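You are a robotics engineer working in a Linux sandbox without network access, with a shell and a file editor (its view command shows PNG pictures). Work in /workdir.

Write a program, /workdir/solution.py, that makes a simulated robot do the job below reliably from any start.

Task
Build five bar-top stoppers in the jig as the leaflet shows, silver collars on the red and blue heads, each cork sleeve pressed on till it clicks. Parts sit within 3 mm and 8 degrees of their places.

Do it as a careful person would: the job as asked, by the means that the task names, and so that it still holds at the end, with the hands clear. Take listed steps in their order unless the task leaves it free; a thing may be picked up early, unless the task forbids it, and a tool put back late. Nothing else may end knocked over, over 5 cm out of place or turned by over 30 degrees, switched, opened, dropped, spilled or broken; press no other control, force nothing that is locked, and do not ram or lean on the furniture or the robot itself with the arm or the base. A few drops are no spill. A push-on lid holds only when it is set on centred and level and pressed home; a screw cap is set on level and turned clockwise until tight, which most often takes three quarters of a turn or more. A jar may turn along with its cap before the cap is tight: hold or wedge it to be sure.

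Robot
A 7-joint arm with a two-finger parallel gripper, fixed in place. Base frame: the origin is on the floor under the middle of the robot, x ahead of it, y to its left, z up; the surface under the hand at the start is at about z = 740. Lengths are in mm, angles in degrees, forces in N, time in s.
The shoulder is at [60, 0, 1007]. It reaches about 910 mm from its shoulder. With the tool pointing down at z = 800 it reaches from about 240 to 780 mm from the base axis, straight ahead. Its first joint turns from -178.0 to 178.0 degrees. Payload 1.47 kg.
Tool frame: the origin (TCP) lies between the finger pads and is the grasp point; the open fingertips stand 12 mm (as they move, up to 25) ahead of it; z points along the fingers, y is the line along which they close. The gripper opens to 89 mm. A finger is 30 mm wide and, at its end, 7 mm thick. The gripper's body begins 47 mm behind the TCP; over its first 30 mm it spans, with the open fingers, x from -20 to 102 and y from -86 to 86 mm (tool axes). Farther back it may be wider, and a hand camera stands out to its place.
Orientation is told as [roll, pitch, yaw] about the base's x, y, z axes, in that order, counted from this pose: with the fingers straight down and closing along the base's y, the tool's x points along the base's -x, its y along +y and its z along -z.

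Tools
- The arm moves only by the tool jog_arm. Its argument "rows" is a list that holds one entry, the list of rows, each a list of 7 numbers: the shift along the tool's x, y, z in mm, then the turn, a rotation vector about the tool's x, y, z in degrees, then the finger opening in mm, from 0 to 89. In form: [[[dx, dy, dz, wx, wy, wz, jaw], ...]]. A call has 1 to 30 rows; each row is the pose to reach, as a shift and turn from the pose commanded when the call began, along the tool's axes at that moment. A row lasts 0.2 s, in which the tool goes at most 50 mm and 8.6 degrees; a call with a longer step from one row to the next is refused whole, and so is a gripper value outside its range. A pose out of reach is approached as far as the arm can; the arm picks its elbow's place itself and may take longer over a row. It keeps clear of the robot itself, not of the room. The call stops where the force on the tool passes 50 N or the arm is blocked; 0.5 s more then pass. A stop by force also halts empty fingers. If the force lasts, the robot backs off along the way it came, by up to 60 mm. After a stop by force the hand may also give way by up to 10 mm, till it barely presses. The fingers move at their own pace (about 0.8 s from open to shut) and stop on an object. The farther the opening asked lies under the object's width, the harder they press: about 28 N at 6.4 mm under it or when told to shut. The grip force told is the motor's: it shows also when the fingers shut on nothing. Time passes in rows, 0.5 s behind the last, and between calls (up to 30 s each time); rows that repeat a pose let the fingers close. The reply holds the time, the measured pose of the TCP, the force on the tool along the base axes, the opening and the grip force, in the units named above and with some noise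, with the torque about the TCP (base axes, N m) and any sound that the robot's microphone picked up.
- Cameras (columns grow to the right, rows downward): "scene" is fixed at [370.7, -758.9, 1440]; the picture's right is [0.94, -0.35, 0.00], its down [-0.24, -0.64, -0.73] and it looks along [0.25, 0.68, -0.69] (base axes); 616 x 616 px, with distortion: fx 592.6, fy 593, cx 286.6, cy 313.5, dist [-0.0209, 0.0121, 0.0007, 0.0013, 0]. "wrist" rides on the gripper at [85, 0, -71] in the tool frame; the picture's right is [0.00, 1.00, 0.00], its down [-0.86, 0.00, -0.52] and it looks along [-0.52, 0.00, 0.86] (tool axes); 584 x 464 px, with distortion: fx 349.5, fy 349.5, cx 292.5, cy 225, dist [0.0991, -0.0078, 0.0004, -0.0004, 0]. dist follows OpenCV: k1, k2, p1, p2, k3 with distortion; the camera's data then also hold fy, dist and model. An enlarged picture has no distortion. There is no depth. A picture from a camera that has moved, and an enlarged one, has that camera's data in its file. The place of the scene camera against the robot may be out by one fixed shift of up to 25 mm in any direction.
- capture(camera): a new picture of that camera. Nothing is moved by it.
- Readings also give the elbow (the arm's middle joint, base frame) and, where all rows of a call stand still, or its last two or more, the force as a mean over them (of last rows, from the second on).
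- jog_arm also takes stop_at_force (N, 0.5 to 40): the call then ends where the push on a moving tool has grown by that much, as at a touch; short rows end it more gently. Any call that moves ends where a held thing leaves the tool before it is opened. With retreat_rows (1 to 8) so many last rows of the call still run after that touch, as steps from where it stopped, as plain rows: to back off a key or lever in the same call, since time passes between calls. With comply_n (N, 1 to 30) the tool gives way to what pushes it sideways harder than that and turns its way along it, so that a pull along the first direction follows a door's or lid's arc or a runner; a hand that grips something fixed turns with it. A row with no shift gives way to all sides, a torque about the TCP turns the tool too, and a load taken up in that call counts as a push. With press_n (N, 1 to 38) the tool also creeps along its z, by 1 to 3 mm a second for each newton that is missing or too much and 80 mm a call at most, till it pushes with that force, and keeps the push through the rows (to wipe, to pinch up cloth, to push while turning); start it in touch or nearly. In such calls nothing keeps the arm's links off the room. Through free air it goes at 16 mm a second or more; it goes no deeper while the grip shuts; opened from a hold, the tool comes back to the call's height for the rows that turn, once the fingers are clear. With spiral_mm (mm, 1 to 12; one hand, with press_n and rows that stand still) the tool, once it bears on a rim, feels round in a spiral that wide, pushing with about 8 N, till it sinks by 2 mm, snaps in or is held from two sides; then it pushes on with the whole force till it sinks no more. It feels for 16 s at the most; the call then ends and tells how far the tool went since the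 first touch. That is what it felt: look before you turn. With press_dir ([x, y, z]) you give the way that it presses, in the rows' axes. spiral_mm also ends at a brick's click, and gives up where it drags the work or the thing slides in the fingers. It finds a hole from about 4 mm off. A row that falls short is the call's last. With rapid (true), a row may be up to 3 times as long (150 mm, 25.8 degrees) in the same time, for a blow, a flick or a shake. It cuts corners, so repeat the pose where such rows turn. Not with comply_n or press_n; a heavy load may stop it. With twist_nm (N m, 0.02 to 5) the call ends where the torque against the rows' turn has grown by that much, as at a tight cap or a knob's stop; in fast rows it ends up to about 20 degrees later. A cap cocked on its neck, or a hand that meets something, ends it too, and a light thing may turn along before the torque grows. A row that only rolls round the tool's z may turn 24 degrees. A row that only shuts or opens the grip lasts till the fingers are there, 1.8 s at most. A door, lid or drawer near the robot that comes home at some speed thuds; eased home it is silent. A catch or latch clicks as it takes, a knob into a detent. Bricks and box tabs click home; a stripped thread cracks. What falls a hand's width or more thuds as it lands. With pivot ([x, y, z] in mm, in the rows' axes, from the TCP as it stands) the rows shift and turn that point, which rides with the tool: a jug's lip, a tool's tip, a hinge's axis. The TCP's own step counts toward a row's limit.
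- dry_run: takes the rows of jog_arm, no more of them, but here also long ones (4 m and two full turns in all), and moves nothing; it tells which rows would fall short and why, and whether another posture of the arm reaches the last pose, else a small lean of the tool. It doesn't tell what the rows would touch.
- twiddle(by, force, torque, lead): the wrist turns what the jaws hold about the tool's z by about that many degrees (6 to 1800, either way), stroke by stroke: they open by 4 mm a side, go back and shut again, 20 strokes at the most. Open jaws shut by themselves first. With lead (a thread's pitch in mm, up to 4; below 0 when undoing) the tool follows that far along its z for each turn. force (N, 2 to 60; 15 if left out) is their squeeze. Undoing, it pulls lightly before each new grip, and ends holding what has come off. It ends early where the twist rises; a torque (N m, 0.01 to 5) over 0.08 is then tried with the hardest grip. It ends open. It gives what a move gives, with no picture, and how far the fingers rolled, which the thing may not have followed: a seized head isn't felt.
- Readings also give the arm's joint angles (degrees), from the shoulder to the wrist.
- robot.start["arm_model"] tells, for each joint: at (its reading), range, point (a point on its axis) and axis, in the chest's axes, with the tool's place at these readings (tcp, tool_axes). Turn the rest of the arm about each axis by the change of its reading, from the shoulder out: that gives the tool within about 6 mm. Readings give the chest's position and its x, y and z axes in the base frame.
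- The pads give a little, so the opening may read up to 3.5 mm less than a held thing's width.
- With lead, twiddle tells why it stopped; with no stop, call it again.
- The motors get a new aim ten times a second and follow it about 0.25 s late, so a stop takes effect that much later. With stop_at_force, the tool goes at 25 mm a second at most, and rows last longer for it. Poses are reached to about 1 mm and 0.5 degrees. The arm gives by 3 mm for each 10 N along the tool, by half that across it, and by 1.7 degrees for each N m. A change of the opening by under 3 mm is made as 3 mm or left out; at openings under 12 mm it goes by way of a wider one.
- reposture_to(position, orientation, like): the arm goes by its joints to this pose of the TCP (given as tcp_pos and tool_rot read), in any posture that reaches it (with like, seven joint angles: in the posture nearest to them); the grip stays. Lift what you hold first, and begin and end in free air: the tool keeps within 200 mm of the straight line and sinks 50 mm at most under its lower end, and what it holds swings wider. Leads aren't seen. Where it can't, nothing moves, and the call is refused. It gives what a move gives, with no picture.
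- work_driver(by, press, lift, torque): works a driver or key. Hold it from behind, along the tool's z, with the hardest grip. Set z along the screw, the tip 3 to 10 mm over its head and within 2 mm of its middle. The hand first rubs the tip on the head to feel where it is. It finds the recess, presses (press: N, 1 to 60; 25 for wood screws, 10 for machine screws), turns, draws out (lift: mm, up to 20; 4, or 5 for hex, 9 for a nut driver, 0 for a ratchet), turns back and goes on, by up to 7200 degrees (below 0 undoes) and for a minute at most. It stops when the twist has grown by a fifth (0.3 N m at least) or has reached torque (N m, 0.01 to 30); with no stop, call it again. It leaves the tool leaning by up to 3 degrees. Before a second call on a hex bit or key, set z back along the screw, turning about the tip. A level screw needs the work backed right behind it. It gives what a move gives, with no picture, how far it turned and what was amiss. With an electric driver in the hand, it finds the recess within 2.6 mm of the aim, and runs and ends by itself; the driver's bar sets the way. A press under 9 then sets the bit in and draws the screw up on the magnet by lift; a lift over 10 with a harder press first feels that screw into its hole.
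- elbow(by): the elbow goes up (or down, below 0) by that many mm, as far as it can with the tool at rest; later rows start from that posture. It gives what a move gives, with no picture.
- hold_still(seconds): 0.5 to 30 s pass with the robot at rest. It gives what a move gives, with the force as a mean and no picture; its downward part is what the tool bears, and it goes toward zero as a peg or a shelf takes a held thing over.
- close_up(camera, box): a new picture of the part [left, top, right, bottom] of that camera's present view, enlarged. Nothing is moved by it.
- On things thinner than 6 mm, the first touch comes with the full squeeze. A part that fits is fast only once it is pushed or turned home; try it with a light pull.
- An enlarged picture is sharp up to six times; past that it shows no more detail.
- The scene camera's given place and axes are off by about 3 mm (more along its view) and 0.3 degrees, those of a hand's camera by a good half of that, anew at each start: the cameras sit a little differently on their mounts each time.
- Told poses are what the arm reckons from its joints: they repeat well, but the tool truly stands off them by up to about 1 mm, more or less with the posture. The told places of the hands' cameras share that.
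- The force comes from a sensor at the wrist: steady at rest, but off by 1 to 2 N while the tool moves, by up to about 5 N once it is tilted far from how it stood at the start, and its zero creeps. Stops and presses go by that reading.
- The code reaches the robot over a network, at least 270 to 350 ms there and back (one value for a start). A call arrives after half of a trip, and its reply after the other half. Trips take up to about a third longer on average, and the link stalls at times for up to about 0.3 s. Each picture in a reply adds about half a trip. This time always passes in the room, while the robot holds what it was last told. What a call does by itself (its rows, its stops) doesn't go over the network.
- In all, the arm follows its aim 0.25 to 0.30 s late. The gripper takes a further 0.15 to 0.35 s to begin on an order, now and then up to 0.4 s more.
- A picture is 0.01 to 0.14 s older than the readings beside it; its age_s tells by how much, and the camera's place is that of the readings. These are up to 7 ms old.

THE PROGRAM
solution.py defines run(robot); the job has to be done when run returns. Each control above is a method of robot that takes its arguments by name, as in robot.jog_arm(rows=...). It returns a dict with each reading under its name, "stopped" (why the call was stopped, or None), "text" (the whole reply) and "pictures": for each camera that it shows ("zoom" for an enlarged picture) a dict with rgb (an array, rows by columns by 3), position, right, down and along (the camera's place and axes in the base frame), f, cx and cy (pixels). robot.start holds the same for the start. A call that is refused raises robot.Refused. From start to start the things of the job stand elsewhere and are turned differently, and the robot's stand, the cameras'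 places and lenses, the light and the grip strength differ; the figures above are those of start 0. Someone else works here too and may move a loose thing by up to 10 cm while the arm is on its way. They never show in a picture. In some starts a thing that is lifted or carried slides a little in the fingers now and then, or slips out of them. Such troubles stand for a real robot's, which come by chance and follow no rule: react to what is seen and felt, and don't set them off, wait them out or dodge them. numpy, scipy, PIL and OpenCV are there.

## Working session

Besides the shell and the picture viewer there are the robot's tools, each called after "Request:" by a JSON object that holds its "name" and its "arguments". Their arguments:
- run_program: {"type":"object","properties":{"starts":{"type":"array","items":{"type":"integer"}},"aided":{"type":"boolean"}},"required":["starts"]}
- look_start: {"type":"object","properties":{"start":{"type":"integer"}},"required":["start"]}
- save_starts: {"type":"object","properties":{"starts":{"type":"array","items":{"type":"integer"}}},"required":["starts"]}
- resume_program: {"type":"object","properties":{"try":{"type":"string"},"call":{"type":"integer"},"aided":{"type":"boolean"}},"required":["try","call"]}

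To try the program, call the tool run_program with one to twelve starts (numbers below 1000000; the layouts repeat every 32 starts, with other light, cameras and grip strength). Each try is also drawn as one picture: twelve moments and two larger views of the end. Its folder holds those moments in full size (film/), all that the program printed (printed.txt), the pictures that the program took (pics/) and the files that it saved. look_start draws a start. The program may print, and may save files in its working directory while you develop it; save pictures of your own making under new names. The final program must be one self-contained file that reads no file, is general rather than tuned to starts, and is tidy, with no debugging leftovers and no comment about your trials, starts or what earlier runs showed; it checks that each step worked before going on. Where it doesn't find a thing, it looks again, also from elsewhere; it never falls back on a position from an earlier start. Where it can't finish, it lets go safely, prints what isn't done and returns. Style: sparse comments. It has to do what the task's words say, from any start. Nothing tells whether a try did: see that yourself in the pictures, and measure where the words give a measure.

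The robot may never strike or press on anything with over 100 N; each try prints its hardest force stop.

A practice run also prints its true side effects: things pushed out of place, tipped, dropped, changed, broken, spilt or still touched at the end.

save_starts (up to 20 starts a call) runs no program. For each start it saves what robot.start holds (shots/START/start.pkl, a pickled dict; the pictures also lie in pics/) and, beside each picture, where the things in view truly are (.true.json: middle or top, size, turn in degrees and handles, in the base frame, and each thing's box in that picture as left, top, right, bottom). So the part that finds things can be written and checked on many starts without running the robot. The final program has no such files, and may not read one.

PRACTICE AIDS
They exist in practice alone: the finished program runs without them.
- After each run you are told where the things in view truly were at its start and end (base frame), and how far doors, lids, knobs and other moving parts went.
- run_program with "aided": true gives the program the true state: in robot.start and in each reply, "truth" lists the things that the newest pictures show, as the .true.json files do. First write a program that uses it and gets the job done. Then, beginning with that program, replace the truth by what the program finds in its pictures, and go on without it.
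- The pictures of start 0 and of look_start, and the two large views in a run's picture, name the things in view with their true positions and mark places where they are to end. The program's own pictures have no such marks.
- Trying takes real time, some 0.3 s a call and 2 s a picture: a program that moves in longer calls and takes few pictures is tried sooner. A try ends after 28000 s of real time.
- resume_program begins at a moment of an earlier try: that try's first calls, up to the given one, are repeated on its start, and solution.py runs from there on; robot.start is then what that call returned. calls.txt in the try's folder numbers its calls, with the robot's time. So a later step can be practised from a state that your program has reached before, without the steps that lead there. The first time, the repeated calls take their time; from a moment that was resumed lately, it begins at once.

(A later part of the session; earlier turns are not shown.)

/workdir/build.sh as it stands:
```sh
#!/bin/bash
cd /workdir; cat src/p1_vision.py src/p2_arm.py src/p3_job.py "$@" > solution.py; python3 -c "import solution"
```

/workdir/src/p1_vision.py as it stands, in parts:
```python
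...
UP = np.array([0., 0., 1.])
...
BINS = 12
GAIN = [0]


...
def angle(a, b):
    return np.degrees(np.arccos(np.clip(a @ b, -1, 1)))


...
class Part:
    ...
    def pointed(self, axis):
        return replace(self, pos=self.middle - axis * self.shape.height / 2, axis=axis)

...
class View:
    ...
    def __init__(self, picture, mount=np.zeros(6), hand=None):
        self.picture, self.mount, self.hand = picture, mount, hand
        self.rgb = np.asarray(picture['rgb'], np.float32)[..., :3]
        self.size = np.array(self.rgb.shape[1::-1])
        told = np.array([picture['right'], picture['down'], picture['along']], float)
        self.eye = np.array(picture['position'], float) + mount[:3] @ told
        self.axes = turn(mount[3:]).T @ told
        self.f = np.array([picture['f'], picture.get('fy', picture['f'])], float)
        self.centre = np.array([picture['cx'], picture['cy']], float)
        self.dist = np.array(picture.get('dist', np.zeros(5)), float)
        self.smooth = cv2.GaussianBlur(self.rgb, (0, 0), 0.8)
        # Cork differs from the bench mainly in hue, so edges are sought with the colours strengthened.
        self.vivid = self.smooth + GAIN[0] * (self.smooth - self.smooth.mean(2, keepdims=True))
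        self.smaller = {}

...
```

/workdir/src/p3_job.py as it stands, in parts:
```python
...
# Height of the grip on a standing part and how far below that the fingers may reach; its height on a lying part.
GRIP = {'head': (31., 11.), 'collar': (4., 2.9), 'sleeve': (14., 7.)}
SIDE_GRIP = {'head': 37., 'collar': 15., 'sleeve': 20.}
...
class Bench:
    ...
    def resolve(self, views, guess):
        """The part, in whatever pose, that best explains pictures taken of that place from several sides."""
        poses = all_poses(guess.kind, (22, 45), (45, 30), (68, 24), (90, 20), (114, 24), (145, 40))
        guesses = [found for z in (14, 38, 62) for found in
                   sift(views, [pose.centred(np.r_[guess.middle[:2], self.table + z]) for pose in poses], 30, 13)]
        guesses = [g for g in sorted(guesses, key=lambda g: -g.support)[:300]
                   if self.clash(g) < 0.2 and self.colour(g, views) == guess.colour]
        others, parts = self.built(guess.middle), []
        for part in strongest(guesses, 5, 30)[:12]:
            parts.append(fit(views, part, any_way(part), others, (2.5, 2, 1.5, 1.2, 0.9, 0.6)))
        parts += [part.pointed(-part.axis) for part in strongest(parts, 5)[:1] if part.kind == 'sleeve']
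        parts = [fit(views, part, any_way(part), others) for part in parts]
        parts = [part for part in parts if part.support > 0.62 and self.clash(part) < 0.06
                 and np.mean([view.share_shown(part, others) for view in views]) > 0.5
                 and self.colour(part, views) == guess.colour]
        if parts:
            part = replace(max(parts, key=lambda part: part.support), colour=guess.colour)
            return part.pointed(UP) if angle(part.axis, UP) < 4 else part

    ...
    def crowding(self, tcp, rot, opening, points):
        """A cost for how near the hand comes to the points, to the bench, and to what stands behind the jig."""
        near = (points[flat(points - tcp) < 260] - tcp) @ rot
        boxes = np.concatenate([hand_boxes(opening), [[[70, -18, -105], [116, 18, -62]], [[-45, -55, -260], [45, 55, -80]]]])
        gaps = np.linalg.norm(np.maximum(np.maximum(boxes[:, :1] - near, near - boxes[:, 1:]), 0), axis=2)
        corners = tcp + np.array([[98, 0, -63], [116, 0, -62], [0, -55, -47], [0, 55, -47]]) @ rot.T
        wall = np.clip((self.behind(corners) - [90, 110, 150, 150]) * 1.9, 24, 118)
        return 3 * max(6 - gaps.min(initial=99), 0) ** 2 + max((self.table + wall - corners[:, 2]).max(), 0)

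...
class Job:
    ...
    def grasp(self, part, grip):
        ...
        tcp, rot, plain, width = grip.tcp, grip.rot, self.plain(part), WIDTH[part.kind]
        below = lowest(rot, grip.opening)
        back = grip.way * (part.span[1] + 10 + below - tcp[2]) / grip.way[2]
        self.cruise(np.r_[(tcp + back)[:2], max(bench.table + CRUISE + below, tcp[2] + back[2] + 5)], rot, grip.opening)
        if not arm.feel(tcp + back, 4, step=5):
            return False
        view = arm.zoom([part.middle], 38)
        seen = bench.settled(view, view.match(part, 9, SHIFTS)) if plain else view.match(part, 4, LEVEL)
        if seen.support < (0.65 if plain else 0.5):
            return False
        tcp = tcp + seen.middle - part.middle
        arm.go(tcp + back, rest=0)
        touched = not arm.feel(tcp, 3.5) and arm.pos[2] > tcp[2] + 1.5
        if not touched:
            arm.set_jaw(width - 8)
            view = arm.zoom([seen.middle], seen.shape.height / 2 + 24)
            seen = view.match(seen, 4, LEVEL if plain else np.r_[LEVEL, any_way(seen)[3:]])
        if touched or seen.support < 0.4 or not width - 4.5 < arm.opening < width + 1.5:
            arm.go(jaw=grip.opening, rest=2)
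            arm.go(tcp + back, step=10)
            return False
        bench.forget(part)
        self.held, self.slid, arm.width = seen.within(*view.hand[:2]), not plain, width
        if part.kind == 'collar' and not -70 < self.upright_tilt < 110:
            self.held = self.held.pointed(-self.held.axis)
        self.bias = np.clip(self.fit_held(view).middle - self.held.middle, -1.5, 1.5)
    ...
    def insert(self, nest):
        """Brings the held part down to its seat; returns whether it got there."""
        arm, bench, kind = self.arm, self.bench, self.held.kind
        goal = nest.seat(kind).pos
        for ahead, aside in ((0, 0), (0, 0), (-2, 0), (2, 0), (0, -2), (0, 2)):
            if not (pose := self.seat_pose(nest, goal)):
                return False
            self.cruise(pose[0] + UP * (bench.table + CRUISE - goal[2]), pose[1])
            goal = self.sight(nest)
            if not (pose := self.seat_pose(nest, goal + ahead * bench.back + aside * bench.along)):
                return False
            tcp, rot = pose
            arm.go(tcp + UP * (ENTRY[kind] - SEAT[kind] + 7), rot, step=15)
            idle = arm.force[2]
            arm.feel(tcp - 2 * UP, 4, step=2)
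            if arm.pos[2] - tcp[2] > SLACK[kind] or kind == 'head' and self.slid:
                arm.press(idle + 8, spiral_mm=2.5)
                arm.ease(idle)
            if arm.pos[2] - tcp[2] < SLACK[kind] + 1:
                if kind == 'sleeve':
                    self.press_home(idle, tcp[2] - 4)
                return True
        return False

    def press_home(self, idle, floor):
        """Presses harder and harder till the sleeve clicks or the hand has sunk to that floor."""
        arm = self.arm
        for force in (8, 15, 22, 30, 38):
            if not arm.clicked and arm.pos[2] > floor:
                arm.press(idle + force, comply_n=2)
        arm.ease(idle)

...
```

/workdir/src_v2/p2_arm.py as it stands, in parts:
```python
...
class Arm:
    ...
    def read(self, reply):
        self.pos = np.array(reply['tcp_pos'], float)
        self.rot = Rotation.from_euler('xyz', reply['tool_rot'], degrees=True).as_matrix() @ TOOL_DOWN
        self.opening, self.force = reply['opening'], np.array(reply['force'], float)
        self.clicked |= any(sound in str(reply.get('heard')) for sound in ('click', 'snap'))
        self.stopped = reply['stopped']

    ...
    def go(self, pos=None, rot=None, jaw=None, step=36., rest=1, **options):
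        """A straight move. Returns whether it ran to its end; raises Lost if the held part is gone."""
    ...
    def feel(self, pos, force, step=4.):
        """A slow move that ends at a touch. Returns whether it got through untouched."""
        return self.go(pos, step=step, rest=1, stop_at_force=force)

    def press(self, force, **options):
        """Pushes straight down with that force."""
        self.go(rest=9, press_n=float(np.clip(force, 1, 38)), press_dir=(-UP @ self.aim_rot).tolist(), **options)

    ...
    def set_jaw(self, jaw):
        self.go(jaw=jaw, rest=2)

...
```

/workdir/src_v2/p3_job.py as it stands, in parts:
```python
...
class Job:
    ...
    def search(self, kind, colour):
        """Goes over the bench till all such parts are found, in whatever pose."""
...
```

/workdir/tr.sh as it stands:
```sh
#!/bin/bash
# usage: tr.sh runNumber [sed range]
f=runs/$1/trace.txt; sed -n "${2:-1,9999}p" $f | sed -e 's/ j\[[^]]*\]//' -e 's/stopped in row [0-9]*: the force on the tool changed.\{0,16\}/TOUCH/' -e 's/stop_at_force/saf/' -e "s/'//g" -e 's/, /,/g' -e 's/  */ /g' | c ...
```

```bash
cd /workdir && python3 anom.py 016 | cut -c1-900; grep -n "press_n" runs/016_start43/trace.txt | sed -e 's/ j\[[^]]*\]//' | cut -c1-260 | tail -40
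```

```text
016_start32 grip 28 spirals 18 snaps 5 repos 30 | @49 DROP 'blue', 'head')  f0.0 T; @144 DROP 'black', 'head')  f0.7 T; @171 grasp head black  False; @302 resight collar; @302 slide collar [-1.2 -0.  -0.4] -9deg; @328 resight sleeve; @335 resight sleeve; @360 DROP 'blue', 'sleeve')  f0.0 T; @419 DROP 'white', 'sleeve')  f1.0 T; @449 resolve sleeve ax[-0.88 -0.48 0.01] s0.77> 3s; @457 insert nest white  False; @467 put_down ) ->  None; @475 resolve sleeve ax[0. 0. 1.] s0.72> 2s; @533 DROP 'black', 'sleeve')  f0.9 T; @554 suspects 3 8s; @561 resolve sleeve ax[-0.3 0.96 0.02] s0.81> 2s; @568 insert nest black  False; @576 put_down ) ->  None; @595 resight sleeve | All five stoppers are built, and each sleeve clicked.
016_start34 grip 28 spirals 12 snaps 5 repos 30 | @108 DROP 'green', 'head')  f1.0 ; @129 suspects 1 4s; @137 resolve head ax[ 1. -0.09 -0. ] s0.76> 3s; @144 insert nest green  False; @153 put_down ) ->  None; @160 resolve head ax[1. 0.03 0. ] s0.81> 3s; @167 insert nest green  False; @175 put_down ) ->  None; @229 DROP 'red', 'collar')  f0.7 ; @344 DROP 'black', 'sleeve')  f1.0 ; @365 suspects 1 13s; @372 resolve sleeve ax[ 0.1 -0.18 0.98] s0.91> 5s; @464 DROP 'blue', 'sleeve')  f1.0 T; @485 suspects 4 10s; @492 resolve sleeve ax[ 0.99 0.12 -0.01] s0.90> 6s; @499 insert nest blue  False; @507 put_down ) ->  None; @514 resolve sleeve ax[ 0.94 0.35 -0.01] s0.85> 3s; @521 insert nest blue  False; @529 put_down ) ->  None; @569 DROP 'green', 'sleeve')  f0.2 T; @591 suspects 3 8s; @598 resolve sleeve ax[-0.73 0.68 0.02] s0.89> 3s; @606 insert nest green  False; @615 put_down ) ->  None; @652
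016_start41 grip 24 spirals 5 snaps 5 repos 30 | @124 DROP 'green', 'collar')  f1.0 ; @278 DROP 'blue', 'sleeve')  f1.0 ; @299 suspects 1 12s; @306 resolve sleeve ax[-1. -0.02 0.04] s0.78> 2s; @314 insert nest blue  False; @322 put_down ) ->  None; @360 push_top sleeve cork  None; @376 DROP 'white', 'sleeve')  f0.4 T; @398 suspects 1 11s; @405 resolve sleeve ax[ 0.84 -0.54 -0.02] s0.78> 3s; @412 grasp sleeve cork  False; @420 resolve sleeve ax[ 0.84 -0.54 -0.01] s0.78> 3s; @427 insert nest white  False; @435 put_down ) ->  None; @474 DROP 'red', 'sleeve')  f0.0 T; @539 resolve sleeve ax[-0.99 -0.13 0.01] s0.94> 3s; @547 insert nest black  False; @555 put_down ) ->  None | All five stoppers are built, and each sleeve clicked.
016_start42 grip 28 spirals 4 snaps 5 repos 30 | @66 DROP 'white', 'head')  f1.0 ; @87 suspects 1 42s; @95 resolve head ax[ 0.94 0.34 -0. ] s0.87> 3s; @102 insert nest white  False; @111 put_down ) ->  None; @118 resolve head ax[ 0.95 -0.32 0.01] s0.85> 3s; @125 insert nest white  False; @133 put_down ) ->  None; @199 DROP 'black', 'collar')  f0.9 T; @252 heard thud; @252 DROP 'red', 'collar')  f0.0 ; @270 resolve collar None 4s; @297 resolve collar ax[0. 0. 1.] s0.83> 2s; @353 resolve collar ax[-0.28 -0.76 0.59] s0.85> 4s; @360 insert nest green  False; @368 put_down ) ->  None; @391 grasp sleeve cork  False; @407 DROP 'black', 'sleeve')  f0.5 T; @429 suspects 2 13s; @436 resolve sleeve ax[ 1. 0.03 -0.05] s0.77> 5s; @443 insert nest black  False; @451 put_down ) ->  None; @458 resolve sleeve ax[ 0.32 -0.95 -0.01] s0.73> 2s; @465 insert nest black  False; @473 put_down ) ->  None; @478 g
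016_start43 grip 21 spirals 9 snaps 5 repos 35 | @147 DROP 'blue', 'collar')  f0.9 ; @214 resolve collar ax[0. 0. 1.] s0.79> 2s; @225 DROP 'red', 'collar')  f1.0 ; @296 DROP 'green', 'sleeve')  f1.0 T; @317 suspects 1 14s; @325 resolve sleeve ax[ 0.95 -0.3 -0.01] s0.67> 2s; @332 insert nest green  False; @341 put_down ) ->  None; @348 resolve sleeve ax[ 0.98 -0.18 0.01] s0.72> 2s; @355 insert nest green  False; @363 put_down ) ->  None; @371 resolve sleeve None 2s; @408 DROP 'blue', 'sleeve')  f1.0 T; @429 suspects 1 14s; @437 resolve sleeve ax[-0.06 1. 0.03] s0.71> 3s; @444 insert nest blue  False; @453 put_down ) ->  None; @461 resolve sleeve None 2s; @469 resolve sleeve ax[0. 0. 1.] s0.64> 3s; @472 grasp sleeve cork  False; @481 resolve sleeve None 2s; @489 resolve sleeve ax[0. 0. 1.] s0.65> 3s; @525 push_top sleeve cork  None; @536 resolve sleeve None 2s; @573 DROP 'red', 'sleeve')  
016_start44 grip 22 spirals 9 snaps 4 repos 93 | @30 DROP 'green', 'head')  f0.0 ; @82 DROP 'blue', 'head')  f1.0 ; @83 heard thud, thud; @103 suspects 0 8s; @115 suspects 0 5s; @127 suspects 0 8s; @127 locate head, blue,  Stuck('no blue head was found; @137 suspects 0 7s; @149 suspects 0 5s; @161 suspects 0 7s; @161 locate head, blue,  Stuck('no blue head was found; @171 suspects 0 7s; @183 suspects 0 5s; @195 suspects 0 7s; @195 locate head, blue,  Stuck('no blue head was found; @230 DROP 'red', 'head')  f0.0 T; @285 DROP 'black', 'head')  f0.3 T; @338 heard thud; @338 DROP 'green', 'collar')  f0.0 ; @391 DROP 'white', 'collar')  f1.0 T; @460 grasp collar gold  False; @469 resolve collar ax[0. 0. 1.] s0.85> 2s; @480 DROP 'black', 'collar')  f0.0 ; @511 resolve collar ax[0. 0.08 1. ] s0.86> 2s; @520 grasp collar gold  False; @528 resolve collar ax[0. 0. 1.] s0.85> 3s; @535 grasp collar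 
The head of the blue stopper: no blue head was found within reach.
The head of the blue stopper: no blue head was found within reach.
841:  [507] t1163.9 jog_ {'press_n': 29.4, 'comply_n': 2} p[635.5, -137.9, 804.5] r[0.1, 1.9, 179.9] F[-0.2, 0.0, 27.7] o19.1 g16.1  {'mean force': [-2.78, 0.5, 25.89]}
842:  [508] t1166.9 jog_ {'press_n': 20.4, 'comply_n': 1.5} p[634.7, -137.4, 804.7] r[0.3, 1.7, 179.9] F[-0.2, -0.1, 21.6] o19.1 g15.6  {'mean force': [0.98, -0.29, 21.54]}
843:  [509] t1169.9 jog_ {'press_n': 13.4, 'comply_n': 1.5} p[634.8, -137.4, 804.8] r[0.2, 1.3, 179.9] F[-0.1, 0.3, 14.1] o19.1 g16.1  {'mean force': [1.14, 0.06, 14.72]}
844:  [510] t1172.8 jog_ {'press_n': 7.4, 'comply_n': 1.5} p[634.8, -137.4, 804.9] r[0.2, 0.9, 179.9] F[0.3, -0.1, 7.9] o19.1 g16.2  {'mean force': [1.26, -0.1, 8.3]}
845:  [511] t1175.9 jog_ {'press_n': 1.4, 'comply_n': 1.5} p[635.0, -137.3, 805.2] r[0.1, 0.6, 179.9] F[1.1, -1.2, 1.7] o19.1 g15.7  {'mean force': [1.46, -0.49, 2.38]}
856:  [518] t1191.1 jog_ {'press_n': 7.6, 'comply_n': 2} p[635.0, -137.9, 830.5] r[0.0, 0.3, 179.9] F[-2.6, 0.8, 8.3] o0.0 g22.3  {'mean force': [-2.62, 0.85, 7.01]}
857:  [519] t1194.0 jog_ {'press_n': 14.6, 'comply_n': 2} p[634.9, -138.2, 830.2] r[0.0, 0.5, 179.9] F[-2.6, 1.1, 14.2] o0.0 g22.2  {'mean force': [-3.29, 1.12, 13.29]}
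858:  [520] t1197.1 jog_ {'press_n': 21.6, 'comply_n': 2} p[634.5, -138.0, 829.9] r[0.3, 0.7, 179.9] F[-2.7, 0.9, 21.6] o0.0 g21.8  {'mean force': [-3.43, 1.15, 20.59]}
859:  [521] t1200.0 jog_ {'press_n': 29.6, 'comply_n': 2} p[634.1, -138.1, 828.8] r[0.3, 1.1, 179.8] F[-2.8, 0.8, 29.1] o0.0 g21.8  {'mean force': [-3.42, 0.91, 27.91], 'heard': 'snap'}
860:  [522] t1203.0 jog_ {'press_n': 20.6, 'comply_n': 1.5} p[632.9, -137.3, 828.8] r[0.3, 1.0, 179.8] F[0.3, -0.4, 20.1] o0.0 g21.7  {'mean force': [0.45, -0.13, 21.67]}
861:  [523] t1205.9 jog_ {'press_n': 13.6, 'comply_n': 1.5} p[632.9, -137.5, 829.0] r[0.2, 1.0, 179.8] F[0.2, 0.6, 13.7] o0.0 g22.3  {'mean force': [1.37, 0.09, 14.51]}
862:  [524] t1208.9 jog_ {'press_n': 7.6, 'comply_n': 1.5} p[632.8, -137.5, 829.2] r[0.1, 0.7, 179.8] F[0.8, 0.6, 8.4] o0.0 g21.7  {'mean force': [1.29, 0.45, 8.59]}
863:  [525] t1211.9 jog_ {'press_n': 1.6, 'comply_n': 1.5} p[631.0, -137.3, 830.3] r[0.1, 0.6, 179.8] F[0.0, 0.4, 2.0] o0.0 g22.2  {'mean force': [0.36, 0.33, 3.27]}
905:  [551] t1268.4 jog_ {'press_n': 7.5, 'spiral_mm': 2.5} p[635.7, -80.2, 814.3] r[0.0, 0.3, 180.0] F[-1.6, 0.3, 1.0] o20.0 g20.9 stopped in row 10: it sank and bears again, or is held from two sides {'mean force': [-2.14, 0.8, 3.63], 'the tool went since th
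906:  [552] t1271.5 jog_ {'press_n': 7.5, 'comply_n': 2} p[636.1, -80.0, 814.0] r[-0.1, 0.5, -180.0] F[-3.3, 0.9, 7.5] o20.0 g21.1  {'mean force': [-3.61, 0.6, 6.81]}
907:  [553] t1274.4 jog_ {'press_n': 14.5, 'comply_n': 2} p[636.0, -79.6, 813.8] r[0.1, 1.0, 180.0] F[-3.5, 0.1, 14.9] o20.0 g21.0  {'mean force': [-4.04, 0.44, 13.39]}
908:  [554] t1277.4 jog_ {'press_n': 21.5, 'comply_n': 2} p[636.2, -79.7, 805.2] r[0.1, 1.3, -179.9] F[-1.6, 1.3, 17.5] o20.0 g20.7  {'mean force': [-2.73, 0.79, 17.45], 'heard': 'snap'}
909:  [555] t1280.4 jog_ {'press_n': 7.5, 'comply_n': 1.5} p[635.9, -79.8, 805.3] r[0.0, 0.8, 180.0] F[-1.5, 0.6, 8.0] o20.0 g20.5  {'mean force': [0.09, 0.39, 9.11]}
910:  [556] t1283.4 jog_ {'press_n': 1.5, 'comply_n': 1.5} p[635.3, -79.6, 805.7] r[0.1, 1.2, 180.0] F[0.8, -0.2, 1.9] o20.0 g20.8  {'mean force': [1.17, -0.07, 2.36]}
1011:  [616] t1418.9 jog_ {'press_n': 7.2, 'spiral_mm': 2.5} p[637.6, -21.2, 813.5] r[-0.1, 0.1, 179.0] F[-6.3, -1.6, 9.0] o19.6 g16.2  {'mean force': [-2.54, 1.59, 6.16], 'the tool went since the first touch': [1.4, 1.0, -0.7]}
1012:  [617] t1422.0 jog_ {'press_n': 1.2, 'comply_n': 1.5} p[636.0, -20.8, 813.3] r[-0.3, 1.0, 179.8] F[-3.6, -1.3, 2.7] o19.6 g16.1  {'mean force': [-1.58, -1.34, 2.29]}
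1013:  [618] t1425.0 jog_ {'press_n': 7.2, 'comply_n': 2} p[635.8, -21.3, 812.9] r[-0.4, 1.4, 179.9] F[-3.9, -0.6, 8.0] o19.6 g15.9  {'mean force': [-3.79, -1.0, 6.39]}
1014:  [619] t1428.0 jog_ {'press_n': 14.2, 'comply_n': 2} p[635.5, -21.6, 812.6] r[-0.4, 2.0, 179.9] F[-2.2, -0.2, 14.0] o19.6 g16.3  {'mean force': [-3.57, -0.68, 13.16]}
1015:  [620] t1431.2 jog_ {'press_n': 21.2, 'comply_n': 2} p[635.9, -21.6, 810.7] r[-0.4, 2.5, 179.9] F[-2.9, -0.4, 21.3] o19.6 g16.4  {'mean force': [-3.55, -0.32, 19.37]}
1016:  [621] t1432.6 jog_ {'press_n': 29.2, 'comply_n': 2} p[634.3, -21.2, 805.4] r[-0.3, 2.2, 179.9] F[-2.0, -0.7, 2.1] o19.6 g16.1 stopped in row 3: the force on the tool passed its limit at 50 N (the readings are from after the stop) {'mean force': [-3.15, 
1027:  [628] t1447.4 jog_ {'press_n': 7.3, 'comply_n': 2} p[635.1, -22.7, 830.4] r[0.0, 0.3, 179.9] F[-3.3, 0.8, 7.2] o0.0 g22.0  {'mean force': [-2.98, 0.69, 6.63], 'stops so far': '1, the hardest at 50 N'}
1028:  [629] t1450.4 jog_ {'press_n': 14.3, 'comply_n': 2} p[635.1, -22.4, 830.1] r[-0.1, 0.4, 179.9] F[-3.0, 0.3, 13.3] o0.0 g22.2  {'mean force': [-3.96, 0.57, 13.13], 'stops so far': '1, the hardest at 50 N'}
1029:  [630] t1453.3 jog_ {'press_n': 21.3, 'comply_n': 2} p[635.1, -22.9, 829.8] r[-0.1, 0.5, 179.9] F[-2.7, 0.6, 21.0] o0.0 g22.2  {'mean force': [-3.91, 0.57, 20.22], 'stops so far': '1, the hardest at 50 N'}
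1030:  [631] t1456.3 jog_ {'press_n': 29.3, 'comply_n': 2} p[634.8, -22.6, 828.6] r[0.0, 0.5, -179.9] F[-2.8, 0.7, 29.1] o0.0 g21.6  {'mean force': [-3.65, 0.5, 27.81], 'heard': 'snap', 'stops so far': '1, the hardest at 50 N'}
1031:  [632] t1459.2 jog_ {'press_n': 20.3, 'comply_n': 1.5} p[633.6, -22.6, 828.9] r[0.0, 0.4, -180.0] F[0.7, 0.4, 20.0] o0.0 g21.9  {'mean force': [0.55, 0.5, 21.28], 'stops so far': '1, the hardest at 50 N'}
1032:  [633] t1462.2 jog_ {'press_n': 13.3, 'comply_n': 1.5} p[633.3, -22.2, 829.1] r[0.2, 0.5, -179.9] F[0.9, -0.1, 13.6] o0.0 g22.0  {'mean force': [1.18, 0.29, 14.45], 'stops so far': '1, the hardest at 50 N'}
1033:  [634] t1465.2 jog_ {'press_n': 7.3, 'comply_n': 1.5} p[633.5, -22.3, 829.3] r[0.1, 0.1, -179.9] F[0.8, 0.2, 7.1] o0.0 g22.3  {'mean force': [1.12, 0.18, 8.29], 'stops so far': '1, the hardest at 50 N'}
1034:  [635] t1468.1 jog_ {'press_n': 1.3, 'comply_n': 1.5} p[632.2, -22.3, 830.3] r[0.1, -0.1, -180.0] F[0.0, 0.6, 2.0] o0.0 g21.9  {'mean force': [0.22, 0.36, 2.85], 'stops so far': '1, the hardest at 50 N'}
1124:  [686] t1570.6 jog_ {'press_n': 6.9, 'spiral_mm': 2.5} p[636.8, 36.2, 816.2] r[0.0, 10.0, -179.9] F[-1.3, 0.7, 0.6] o19.6 g16.6 stopped in row 10: it sank and bears again, or is held from two sides {'mean force': [-2.08, 0.72, 2.79], 'the tool went since
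1125:  [687] t1573.6 jog_ {'press_n': 6.9, 'comply_n': 2} p[637.2, 36.3, 815.9] r[0.0, 10.3, -179.9] F[-2.8, 0.7, 6.8] o19.6 g16.9  {'mean force': [-3.03, 0.6, 6.23], 'stops so far': '1, the hardest at 50 N'}
1126:  [688] t1576.6 jog_ {'press_n': 13.9, 'comply_n': 2} p[637.0, 36.5, 815.3] r[0.0, 10.7, -179.9] F[-2.8, 0.4, 13.0] o19.6 g17.2  {'mean force': [-3.67, 0.43, 12.61], 'stops so far': '1, the hardest at 50 N'}
1127:  [689] t1579.6 jog_ {'press_n': 20.9, 'comply_n': 2} p[636.7, 36.5, 811.8] r[0.0, 11.3, -179.8] F[-2.9, 0.5, 20.3] o19.6 g16.8  {'mean force': [-3.66, 0.23, 18.66], 'heard': 'snap', 'stops so far': '1, the hardest at 50 N'}
1128:  [690] t1582.6 jog_ {'press_n': 12.9, 'comply_n': 1.5} p[636.1, 36.1, 811.8] r[-0.1, 11.3, -179.8] F[-0.2, 0.5, 12.7] o19.6 g16.0  {'mean force': [-0.04, 0.57, 13.69], 'stops so far': '1, the hardest at 50 N'}
1129:  [691] t1585.5 jog_ {'press_n': 6.9, 'comply_n': 1.5} p[635.6, 36.2, 811.9] r[0.0, 11.4, -179.7] F[0.1, 0.7, 7.0] o19.6 g16.3  {'mean force': [0.6, 0.68, 7.9], 'stops so far': '1, the hardest at 50 N'}
1130:  [692] t1588.5 jog_ {'press_n': 1.0, 'comply_n': 1.5} p[635.6, 36.3, 812.0] r[0.1, 11.1, -179.8] F[1.6, 0.2, 1.0] o19.6 g16.1  {'mean force': [1.41, 0.78, 2.0], 'stops so far': '1, the hardest at 50 N'}
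```

```bash
cd /workdir && n=$(grep -n "\[453\]" runs/016_start44/trace.txt | cut -d: -f1); ./tr.sh 016_start44 "$n,$((n+32))" 200; echo ....; n=$(grep -n "\[511\]" runs/016_start44/trace.txt | cut -d: -f1); ./tr.sh 016_start44 "$n,$((n+60))" 200; grep -a "^mount" runs/016_start44/trace.txt | cut -c1-400
```

```text
 [453] capture 
locate (collar,gold,[ 440.03 -460.09 755.76]) -> (<collar gold [ 514.7 -612.17 745.36] ax[0. 0. 1.] s0.75>,view)
plan_grasp (<collar gold [ 514.7 -612.17 745.36] ax[0. 0. 1.] s0.75>,view) -> <grip 8.5 [ 514.28 -611.99 774.26] <yaw -23 tilt 15.0> 40.0>
 [454] t1021.7 jog_ p[513.8,-612.2,848.5] r[0.0,14.8,156.5] F[-1.0,-0.3,-0.3] o39.7 g0.1 
 [455] t1025.2 jog_ {saf: 4} p[513.9,-612.5,790.3] r[0.0,14.8,156.5] F[-1.2,-0.5,-0.2] o39.7 g0.1 
 [456] close_up true collar [514.0,-611.0,744.0] tilt 0
 match@456 <collar gold [ 514.05 -611.7 742.59] ax[0. 0. 1.] s0.92> d[-0.65 0.47 -2.76]
 [457] t1026.9 jog_ p[513.0,-612.1,786.9] r[0.1,14.8,156.5] F[-1.1,-0.1,0.0] o39.7 g0.0 
 [458] t1029.2 jog_ {saf: 3.5} p[513.8,-611.5,772.3] r[0.0,14.8,156.5] F[-1.1,-0.2,-0.2] o39.7 g0.2 stopped in row 6: TOUCH 
 [459] t1030.7 jog_ p[513.8,-611.7,772.6] r[0.0,14.8,156.5] F[-1.1,-0.3,-0.2] o39.7 g0.1 
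 [460] t1032.4 jog_ p[513.0,-611.3,786.7] r[0.0,14.8,156.5] F[-1.2,0.0,-0.3] o39.7 g0.1 
grasp (<collar gold [ 514.7 -612.17 745.36] ax[0. 0. 1.] s0.75>,<grip 8.5 [ 514.28 -611.99 774.26] <yaw -23 tilt 15.0> 40.0>) -> False
held None
 [461] t1034.6 jog_ p[513.5,-611.1,849.5] r[0.0,14.8,156.5] F[-1.3,-0.3,-0.1] o39.7 g0.1 
 [462] t1037.1 jog_ p[509.1,-605.2,849.8] r[-0.1,20.0,126.5] F[-1.3,-0.2,-0.1] o88.7 g0.1 
 [463] capture 
 [464] t1041.1 jog_ p[518.0,-603.1,865.6] r[-0.1,22.9,71.7] F[-1.3,0.4,-0.1] o88.7 g0.1 
 [465] close_up true collar [514.0,-611.0,744.0] tilt 0
 [466] t1046.2 jog_ p[505.1,-611.9,865.2] r[0.1,22.4,-178.2] F[-1.2,-0.5,0.0] o88.7 g0.1 
 [467] close_up true collar [514.0,-611.0,744.0] tilt 0
 [468] t1049.8 jog_ p[509.6,-605.4,865.3] r[-0.2,20.1,126.4] F[-1.3,-0.2,-0.1] o88.7 g0.1 
 [469] close_up true collar [514.0,-611.0,744.0] tilt 0
resolve (<collar gold [ 514.7 -612.17 745.36] ax[0. 0. 1.] s0.75>) -> <collar gold [ 513.99 -611.41 742.51] ax[0. 0. 1.] s0.85> 2s
locate (collar,gold,[ 440.03 -460.09 755.76]) -> (<collar gold [ 513.99 -611.41 742.51] ax[0. 0. 1.] s0.85>,view)
plan_grasp (<collar gold [ 513.99 -611.41 742.51] ax[0. 0. 1.] s0.85>,view) -> <grip 7.8 [ 513.66 -611.1 771.41] <yaw -43 tilt 15.0> 40.0>
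 [470] t1055.3 jog_ p[513.0,-610.9,849.3] r[-0.2,15.1,136.5] F[-1.5,-0.4,0.4] o39.7 g0.0 
 [471] t1059.0 jog_ {saf: 4} p[513.7,-610.9,787.4] r[-0.2,15.1,136.5] F[-1.2,-0.3,0.3] o39.7 g0.0 
 [472] close_up true collar [514.0,-611.0,744.0] tilt 0
 match@472 <collar gold [ 513.95 -611.49 742.51] ax[0. 0. 1.] s0.91> d[-0.04 -0.08 0. ]
 [473] t1060.6 jog_ p[513.8,-610.9,787.7] r[-0.2,15.1,136.5] F[-1.4,-0.3,0.3] o39.7 g0.1 
 [474] t1062.7 jog_ {saf: 3.5} p[513.5,-611.3,771.0] r[-0.2,15.1,136.5] F[-1.3,-0.3,0.2] o39.7 g0.1 
 [475] t1064.8 jog_ p[513.5,-611.3,771.3] r[-0.2,15.1,136.5] F[-1.4,-0.4,0.4] o25.7 g20.7 
 [476] close_up true collar [514.0,-611.0,744.0] tilt 0
....
 [511] close_up true collar [510.0,-617.0,744.0] tilt 0
resolve (<collar gold [ 509.79 -618.76 742.93] ax[0. 0. 1.] s0.89>) -> <collar gold [ 509.21 -618.05 744.03] ax[0. 0.08 1. ] s0.86> 2s
locate (collar,gold,[ 440.03 -460.09 755.76]) -> (<collar gold [ 509.21 -618.05 744.03] ax[0. 0.08 1. ] s0.86>,view)
plan_grasp (<collar gold [ 509.21 -618.05 744.03] ax[0. 0.08 1. ] s0.86>,view) -> <grip 8.2 [ 509. -615.69 772.45] <yaw -44 tilt 15.5> 40.0>
 [512] t1138.6 jog_ p[509.4,-614.2,850.2] r[3.2,15.4,136.6] F[-1.0,-0.5,0.0] o39.7 g0.1 
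 [513] t1142.1 jog_ {saf: 4} p[508.6,-614.1,791.1] r[3.2,15.4,136.6] F[-0.9,-0.3,0.0] o39.7 g0.0 
 [514] close_up true collar [510.0,-617.0,744.0] tilt 0
 match@514 <collar gold [ 509.72 -618.29 744.03] ax[0. 0.08 1. ] s0.87> d[ 0.5 -0.24 0. ]
 [515] t1143.8 jog_ p[509.6,-614.2,791.3] r[3.2,15.4,136.6] F[-0.9,-0.5,0.1] o39.7 g0.1 
 [516] t1146.0 jog_ {saf: 3.5} p[509.3,-615.9,772.2] r[3.2,15.4,136.6] F[-1.3,-0.5,0.0] o39.7 g0.1 
 [517] t1147.9 jog_ p[509.9,-616.6,776.2] r[3.3,15.5,136.6] F[-1.4,-0.1,4.0] o17.7 g0.0 
 [518] close_up true collar [508.0,-622.0,744.0] tilt 0
 match@518 <collar gold [ 508.41 -622.99 744.02] ax[-0.01 0.02 1. ] s0.91> d[-1.3 -4.7 -0.01]
 [519] t1150.8 jog_ p[509.7,-616.7,776.5] r[3.2,15.3,136.6] F[-1.3,-0.2,-0.1] o39.7 g0.0 
 [520] t1152.5 jog_ p[509.3,-613.4,787.7] r[3.2,15.3,136.6] F[-0.9,-0.3,0.1] o39.7 g0.0 
grasp (<collar gold [ 509.21 -618.05 744.03] ax[0. 0.08 1. ] s0.86>,<grip 8.2 [ 509. -615.69 772.45] <yaw -44 tilt 15.5> 40.0>) -> False
held None
 [521] t1154.7 jog_ p[509.4,-613.6,850.6] r[3.2,15.4,136.6] F[-1.2,-0.5,-0.2] o39.7 g0.2 
 [522] t1156.6 jog_ p[503.5,-611.2,850.2] r[0.1,20.0,126.0] F[-1.0,-0.4,0.1] o88.7 g0.0 
 [523] t1159.7 jog_ p[513.3,-607.6,865.3] r[0.1,25.3,71.2] F[-1.0,0.0,0.0] o88.7 g0.1 
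 [524] close_up true collar [508.0,-622.0,744.0] tilt 0
 [525] t1164.8 jog_ p[498.2,-618.0,864.7] r[0.2,25.2,-178.8] F[-0.8,-0.6,0.1] o88.7 g0.2 
 [526] close_up true collar [508.0,-622.0,744.0] tilt 0
 [527] t1168.4 jog_ p[503.7,-611.2,866.2] r[-0.1,20.0,126.2] F[-1.1,-0.2,-0.1] o88.7 g0.1 
 [528] close_up true collar [508.0,-622.0,744.0] tilt 0
resolve (<collar gold [ 509.21 -618.05 744.03] ax[0. 0.08 1. ] s0.86>) -> <collar gold [ 507.4 -622.74 743.81] ax[0. 0. 1.] s0.85> 3s
locate (collar,gold,[ 440.03 -460.09 755.76]) -> (<collar gold [ 507.4 -622.74 743.81] ax[0. 0. 1.] s0.85>,view)
plan_grasp (<collar gold [ 507.4 -622.74 743.81] ax[0. 0. 1.] s0.85>,view) -> <grip 7.8 [ 507.2 -622.32 772.71] <yaw -64 tilt 15.0> 40.0>
 [529] t1174.8 jog_ p[507.1,-621.9,848.2] r[-0.1,14.8,115.6] F[-1.1,-0.6,0.0] o40.0 g0.0 
 [530] t1178.3 jog_ {saf: 4} p[507.2,-622.2,789.0] r[0.0,14.8,115.6] F[-1.2,-0.4,0.2] o40.0 g0.1 
 [531] close_up true collar [508.0,-622.0,744.0] tilt 0
 match@531 <collar gold [ 507.46 -623.42 743.81] ax[0. 0. 1.] s0.87> d[ 0.06 -0.69 0. ]
 [532] t1180.1 jog_ p[506.9,-623.3,789.1] r[-0.1,14.8,115.6] F[-1.5,-0.4,0.1] o40.0 g0.1 
 [533] t1182.3 jog_ {saf: 3.5} p[507.8,-623.1,776.1] r[-0.1,14.8,115.6] F[-1.1,-0.4,0.1] o40.0 g0.0 stopped in row 6: TOUCH 
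 [534] t1183.8 jog_ p[507.8,-623.2,776.4] r[-0.1,14.8,115.6] F[-1.1,-0.4,0.2] o40.0 g0.1 
 [535] t1185.5 jog_ p[506.8,-623.1,789.0] r[-0.1,14.8,115.6] F[-1.1,-0.5,-0.1] o40.0 g0.1 
grasp (<collar gold [ 507.4 -622.74 743.81] ax[0. 0. 1.] s0.85>,<grip 7.8 [ 507.2 -622.32 772.71] <yaw -64 tilt 15.0> 40.0>) -> False
held None
 [536] t1187.5 jog_ p[507.1,-622.6,847.8] r[-0.1,14.7,115.6] F[-1.0,-0.4,-0.2] o40.0 g0.0 
 [537] t1189.4 jog_ p[502.3,-615.6,850.5] r[0.2,20.1,125.8] F[-1.1,-0.6,0.2] o88.7 g0.1 
 [538] capture 
 [539] t1193.5 jog_ p[510.9,-612.7,865.3] r[-0.2,25.2,70.5] F[-1.3,0.0,0.5] o88.7 g0.1 
 [540] close_up true collar [508.0,-622.0,744.0] tilt 0
 [541] t1198.6 jog_ p[496.5,-623.3,866.0] r[0.3,25.3,-179.1] F[-1.3,-0.8,-0.1] o88.7 g0.1 
 [542] close_up true collar [508.0,-622.0,744.0] tilt 0
 [543] t1202.2 jog_ p[502.2,-615.9,865.1] r[-0.1,20.0,125.9] F[-1.2,-0.3,-0.2] o88.7 g0.0 
 [544] close_up true collar [508.0,-622.0,744.0] tilt 0
resolve (<collar gold [ 507.4 -622.74 743.81] ax[0. 0. 1.] s0.85>) -> <collar gold [ 507.63 -622.64 743.06] ax[0. 0. 1.] s0.88> 2s
locate (collar,gold,[ 440.03 -460.09 755.76]) -> (<collar gold [ 507.63 -622.64 743.06] ax[0. 0. 1.] s0.88>,view)
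plan_grasp (<collar gold [ 507.63 -622.64 743.06] ax[0. 0. 1.] s0.88>,view) -> <grip 11.0 [ 506.93 -622.32 772.56] <yaw -24 tilt 20.0> 40.0>
 [545] t1208.3 jog_ p[507.5,-622.4,849.9] r[0.1,19.7,155.5] F[-1.2,-0.6,0.0] o39.7 g0.1 
 [546] t1212.1 jog_ {saf: 4} p[507.1,-622.3,788.1] r[0.1,19.7,155.5] F[-1.1,-0.1,0.0] o39.7 g0.2 
 [547] close_up true collar [508.0,-622.0,744.0] tilt 0
 match@547 <collar gold [ 507.59 -622.92 743.06] ax[0. 0. 1.] s0.92> d[-0.04 -0.28 0. ]
 [548] t1213.7 jog_ p[507.2,-622.3,788.3] r[0.1,19.7,155.5] F[-1.1,-0.2,0.0] o39.7 g0.0 
 [549] t1215.7 jog_ {saf: 3.5} p[506.4,-622.2,773.1] r[0.1,19.8,155.5] F[-1.4,-0.2,0.8] o39.7 g0.0 
 [550] t1217.8 jog_ p[506.5,-622.1,772.7] r[0.1,19.7,155.5] F[-1.1,-0.6,-0.2] o26.4 g21.4 
 [551] close_up true collar [508.0,-622.0,744.0] tilt 0
 match@551 <collar gold [ 507.76 -623.01 743.06] ax[-0.01 0.01 1. ] s0.92> d[ 0.18 -0.1 0. ]
fit_held (view) -> <collar gold [-9.28 0.77 29.01] ax[ 0.33 0. -0.94] s0.93>
 [552] t1220.4 jog_ p[506.7,-622.5,785.0] r[0.1,19.8,155.5] F[-1.1,-0.7,-0.5] o26.4 g21.3 
mount [-0.49 -0.09 -2.45 -0.02 -0.04  0.19] grey [46.92 46.95 43.48] table 741.80 nests (<nest green [ 274.35 -623.37  755.84]>, <nest blue [ 315.77 -582.55  755.82]>, <nest white [ 357.19 -541.73  755.8 ]>, <nest red [ 398.61 -500.91  755.78]>, <nest black [ 440.03 -460.09  755.76]>)
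```

```bash
cd /workdir && rm -rf src_v3 && cp -r src src_v3 && python3 - <<'E'
import re
def sub(path, a, b):
    s = open(path).read(); assert s.count(a) == 1, (a, s.count(a)); open(path, 'w').write(s.replace(a, b))
V, J = 'src/p1_vision.py', 'src/p3_job.py'
sub(V, "GAIN = [0]\n", "")
sub(V, "self.vivid = self.smooth + GAIN[0] * (self.smooth - self.smooth.mean(2, keepdims=True))", "self.vivid = 2 * self.smooth - self.smooth.mean(2, keepdims=True)")
sub(J, "'collar': (4., 2.9)", "'collar': (4., 3.3)")
sub(J, "* 1.9, 24, 118)", "* 1.9, 24, 126)")
sub(J, "parts = [part for part in parts if part.support > 0.62 and", "parts = [part for part in parts if part.support > 0.57 and")
sub(J, "return part.pointed(UP) if angle(part.axis, UP) < 4 else part", "return part.pointed(UP) if angle(part.axis, UP) < (7 if part.kind == 'collar' else 4) else part")
sub(J, "if seen.support < (0.65 if plain else 0.5):", "if seen.support < (0.6 if plain else 0.5):")
sub(J, """        touched = not arm.feel(tcp, 3.5) and arm.pos[2] > tcp[2] + 1.5
        if not touched:
            arm.set_jaw(width - 8)
""", """        clear = arm.feel(tcp - (0 if plain else 1.5) * grip.way, 3.5)
        blocked = not clear and arm.pos[2] > tcp[2] + 2.5
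        if not blocked:
            if not clear:
                arm.go(arm.aim + 0.8 * grip.way)
            arm.set_jaw(width - 8)
""")
sub(J, "if touched or seen.support < 0.4", "if blocked or seen.support < 0.4")
sub(J, """                    self.press_home(idle, tcp[2] - 4)
                return True""", """                    self.press_home(idle)
                return True""")
sub(J, """    def press_home(self, idle, floor):
        \"\"\"Presses harder and harder till the sleeve clicks or the hand has sunk to that floor.\"\"\"
        arm = self.arm
        for force in (8, 15, 22, 30, 38):
""", """    def press_home(self, idle):
        \"\"\"Presses harder and harder till the sleeve clicks, or the fingers slide down it.\"\"\"
        arm = self.arm
        arm.press(idle + 8, comply_n=2)
        floor = arm.pos[2] - 1.8
        for force in (15, 22, 30, 38):
""")
sub(J, "            self.press_home(idle, tcp[2] - 4)\n", "            self.press_home(idle)\n")
E
./build.sh src/dev.py; sed -n 1,60p t_g.py; cat tools.py | head -70
```

```text
from t_r import *
import solution as S
from multiprocessing import Pool
def test(job):
    d,gain=job; S.GAIN[0]=gain; s=int(d.split('start')[1]); M=picmap(d); calls=sorted(M)[:9]
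    b,mount=bench(d,calls[-1]+3); T=truth(s); out=[]
    for v in views(d,mount,calls[1:4]+calls[6:8]):
        poses=[Part(k,UP*(b.table+(0 if k=='collar' else TRAY))) for k in STEPS]; sc=v.scan(poses,0.4); hit=set()
        for k in STEPS:
            for g in strongest([g for g in sc if g.kind==k],8):
                p=b.identify(v,g,0.45)
                if p and b.standing(p):
                    m=[i for i,(kk,c) in enumerate(T) if kk==k and flat(c-p.middle)<7]
                    out.append((k+' '+(p.colour if k!='head' else '') if m else 'false '+k,p.support,s, np.linalg.norm((p.middle-T[m[0]][1])[:2]) if m else 0)); hit|=set(m)
        for i,(k,c) in enumerate(T):
            g=Part(k,c).centred(c)
            if i not in hit and v.shows(c[None])[0] and v.share_shown(g)>0.9 and v.ray(v.project(c))[2]<-0.6: out.append(('missed '+k,0,s,0))
    return out
def low(gain):
    S.GAIN[0]=gain; d='runs/016_start43'; r=[]
    for c,p in ((371,(514,-113,753)),(461,(516,-228,753))):
        b,mount=bench(d,c); V=views(d,mount,(c-4,c-2,c)); g=Part('sleeve',np.array(p)-11.7*UP); r.append(round(fit(V,g,any_way(g)).support,2))
    return r
if __name__=='__main__':
  for gain in (0,1,2):
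    R=sum(Pool(2).map(test,[(d,gain) for d in glob.glob('runs/01[46]_*')]),[])
    print('gain',gain,'low',low(gain))
    for k in sorted({r[0] for r in R}):
        A=np.array([r[1] for r in R if r[0]==k]); print('  ',k,len(A),np.percentile(A,[0,5,50,100]),'n>.6',(A>0.6).sum(),'err',np.mean([r[3] for r in R if r[0]==k]).round(2))
import json, glob, cv2, numpy as np, re
np.set_printoptions(precision=2, suppress=True, linewidth=200)
def load(png):
    p = json.load(open(png[:-4] + '.json')); p['rgb'] = cv2.imread(png)[..., ::-1].copy(); return p
def hand_of(p, opening):
    A = np.array([p['right'], p['down'], p['along']]); C = np.array([[0, 1, 0], [-.8563, 0, -.5165], [-.5165, 0, .8563]])
    R = A.T @ C
    return np.array(p['position']) - R @ [85, 0, -71], R, opening
def truth(s):
    T = {}
    for f in glob.glob(f'/workdir/shots/{s % 32}/pics/*.true.json'):
        for t in json.load(open(f))['things']:
            k = t['name'].split()[-1]
            if k in ('head', 'collar', 'sleeve'): T[tuple(t['centre'])] = k
    return [(k, np.array(c)) for c, k in T.items()]
def draw(v, parts, others=()):
    im = np.clip(v.rgb[..., ::-1], 0, 255).astype(np.uint8).copy()
    for p in parts:
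        _, px, _, o = v.model(p, others)
        for u, oo in zip(px, o): cv2.circle(im, tuple(u.round().astype(int)), 0 if v.scale(p.middle) < 3 else 1, (0, 255, 0) if oo else (255, 255, 0), -1)
    return im
import os
def vec(s): return np.array([float(x) for x in s.replace(',', ' ').split()])
def info(d):
    l=[l for l in open(d+'/trace.txt') if l.startswith('mount')][0]
    f=lambda k: vec(re.search(k+r' \[(.*?)\]',l).group(1))
    return f('mount'), f('grey'), float((re.search(r'table (\S+)',l) or [0,740.3])[1])
def picmap(d):
    calls=[]; o=89
    for l in open(d+'/trace.txt'):
        if (m:=re.search(r' o(\d+\.\d) g',l)): o=float(m.group(1))
        if (m:=re.match(r'  \[(\d+)\] (capture|close_up)',l)): calls.append((int(m.group(1)),o))
    pics=sorted(glob.glob(d+'/pics/*.png'), key=lambda f:int(os.path.basename(f).split('_')[0]))[-len(calls):]
    return {c:(p,o) for (c,o),p in zip(calls,pics)}
```

```bash
cd /workdir && for d in runs/014_*; do grep -a "press_n" $d/trace.txt | grep -av spiral | grep -a "'comply_n': 2}" | sed -E "s/.*press_n': ([0-9.]+).*p\[[^,]*, [^,]*, ([0-9.]+)\].* o([0-9.]+) .*/&/" | python3 -c "
import sys,re
out=[]
for l in sys.stdin:
    f=float(re.search(r\"press_n': ([0-9.]+)\",l).group(1)); z=float(re.search(r'p\[[^,]*, [^,]*, ([0-9.]+)',l).group(1))
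    if f<10: z0=z; out.append('|')
    out.append(f'{f:.0f}:{z-z0:.1f}'+('*' if 'snap' in l else ''))
print(' '.join(out))"; done
```

```text
| 8:0.0 15:-0.9* | 8:0.0 15:-0.6 22:-0.8 30:-2.3* | 8:0.0 15:-0.2 22:-1.5* | 8:0.0 15:-0.2 22:-0.4 30:-1.5* | 8:0.0 15:-0.2 22:-1.0 30:-5.5*
| 8:0.0 15:-1.4* | 8:0.0 15:-0.3 22:-6.1 | 8:0.0 15:-0.7 22:-0.9 30:-1.8* | 8:0.0 15:-0.3 22:-8.8 | 8:0.0 15:-0.3 22:-0.7 30:-2.0* | 8:0.0 15:-0.3 22:-0.7 30:-9.3* | 8:0.0 15:-1.0*
| 8:0.0 15:-0.2 22:-1.2* | 8:0.0 16:-0.3 22:-2.0* | 8:0.0 15:-0.5 22:-0.7 30:-2.0* | 9:0.0 16:-0.2 23:-0.7 31:-6.1* | 8:0.0 16:-0.2 22:-0.4 30:-1.6*
| 8:0.0 15:-1.2* | 8:0.0 15:-0.2 22:-1.6* | 8:0.0 15:-0.3 22:-0.8 30:-8.2* | 8:0.0 14:-0.1 22:-0.3 30:-3.6* | 8:0.0 15:0.1 22:-0.2 30:-8.7*
| 8:0.0 15:-0.1 22:-1.5* | 8:0.0 15:-1.3* | 8:0.0 15:-0.3 22:-1.0 30:-2.3* | 8:0.0 15:-0.2 22:-0.8 30:-9.3 | 8:0.0 15:-0.2 22:-0.6 30:-1.7* | 8:0.0 15:-0.3 22:-0.8 30:-8.4*
| 8:0.0 15:-1.3* | 8:0.0 15:-0.2 22:-0.4 30:-7.2* | 8:0.0 15:-0.5 22:-2.2 30:-4.4* | 8:0.0 15:-0.2 22:-0.5 30:-6.4* | 8:0.0 15:-1.2*
| 8:0.0 15:-0.3 22:-1.8* | 7:0.0 14:-0.2 21:-0.7 29:-9.0* | 8:0.0 14:-0.5 22:-4.2* | 8:0.0 14:-0.1 22:-7.0* | 7:0.0 14:-1.2*
| 8:0.0 15:-0.2 22:-1.4* | 9:0.0 16:-0.1 23:-0.6 31:-1.9* | 9:0.0 16:-0.4 23:-1.6* | 9:0.0 16:-1.3* | 8:0.0 15:-0.3 22:-1.7*
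```

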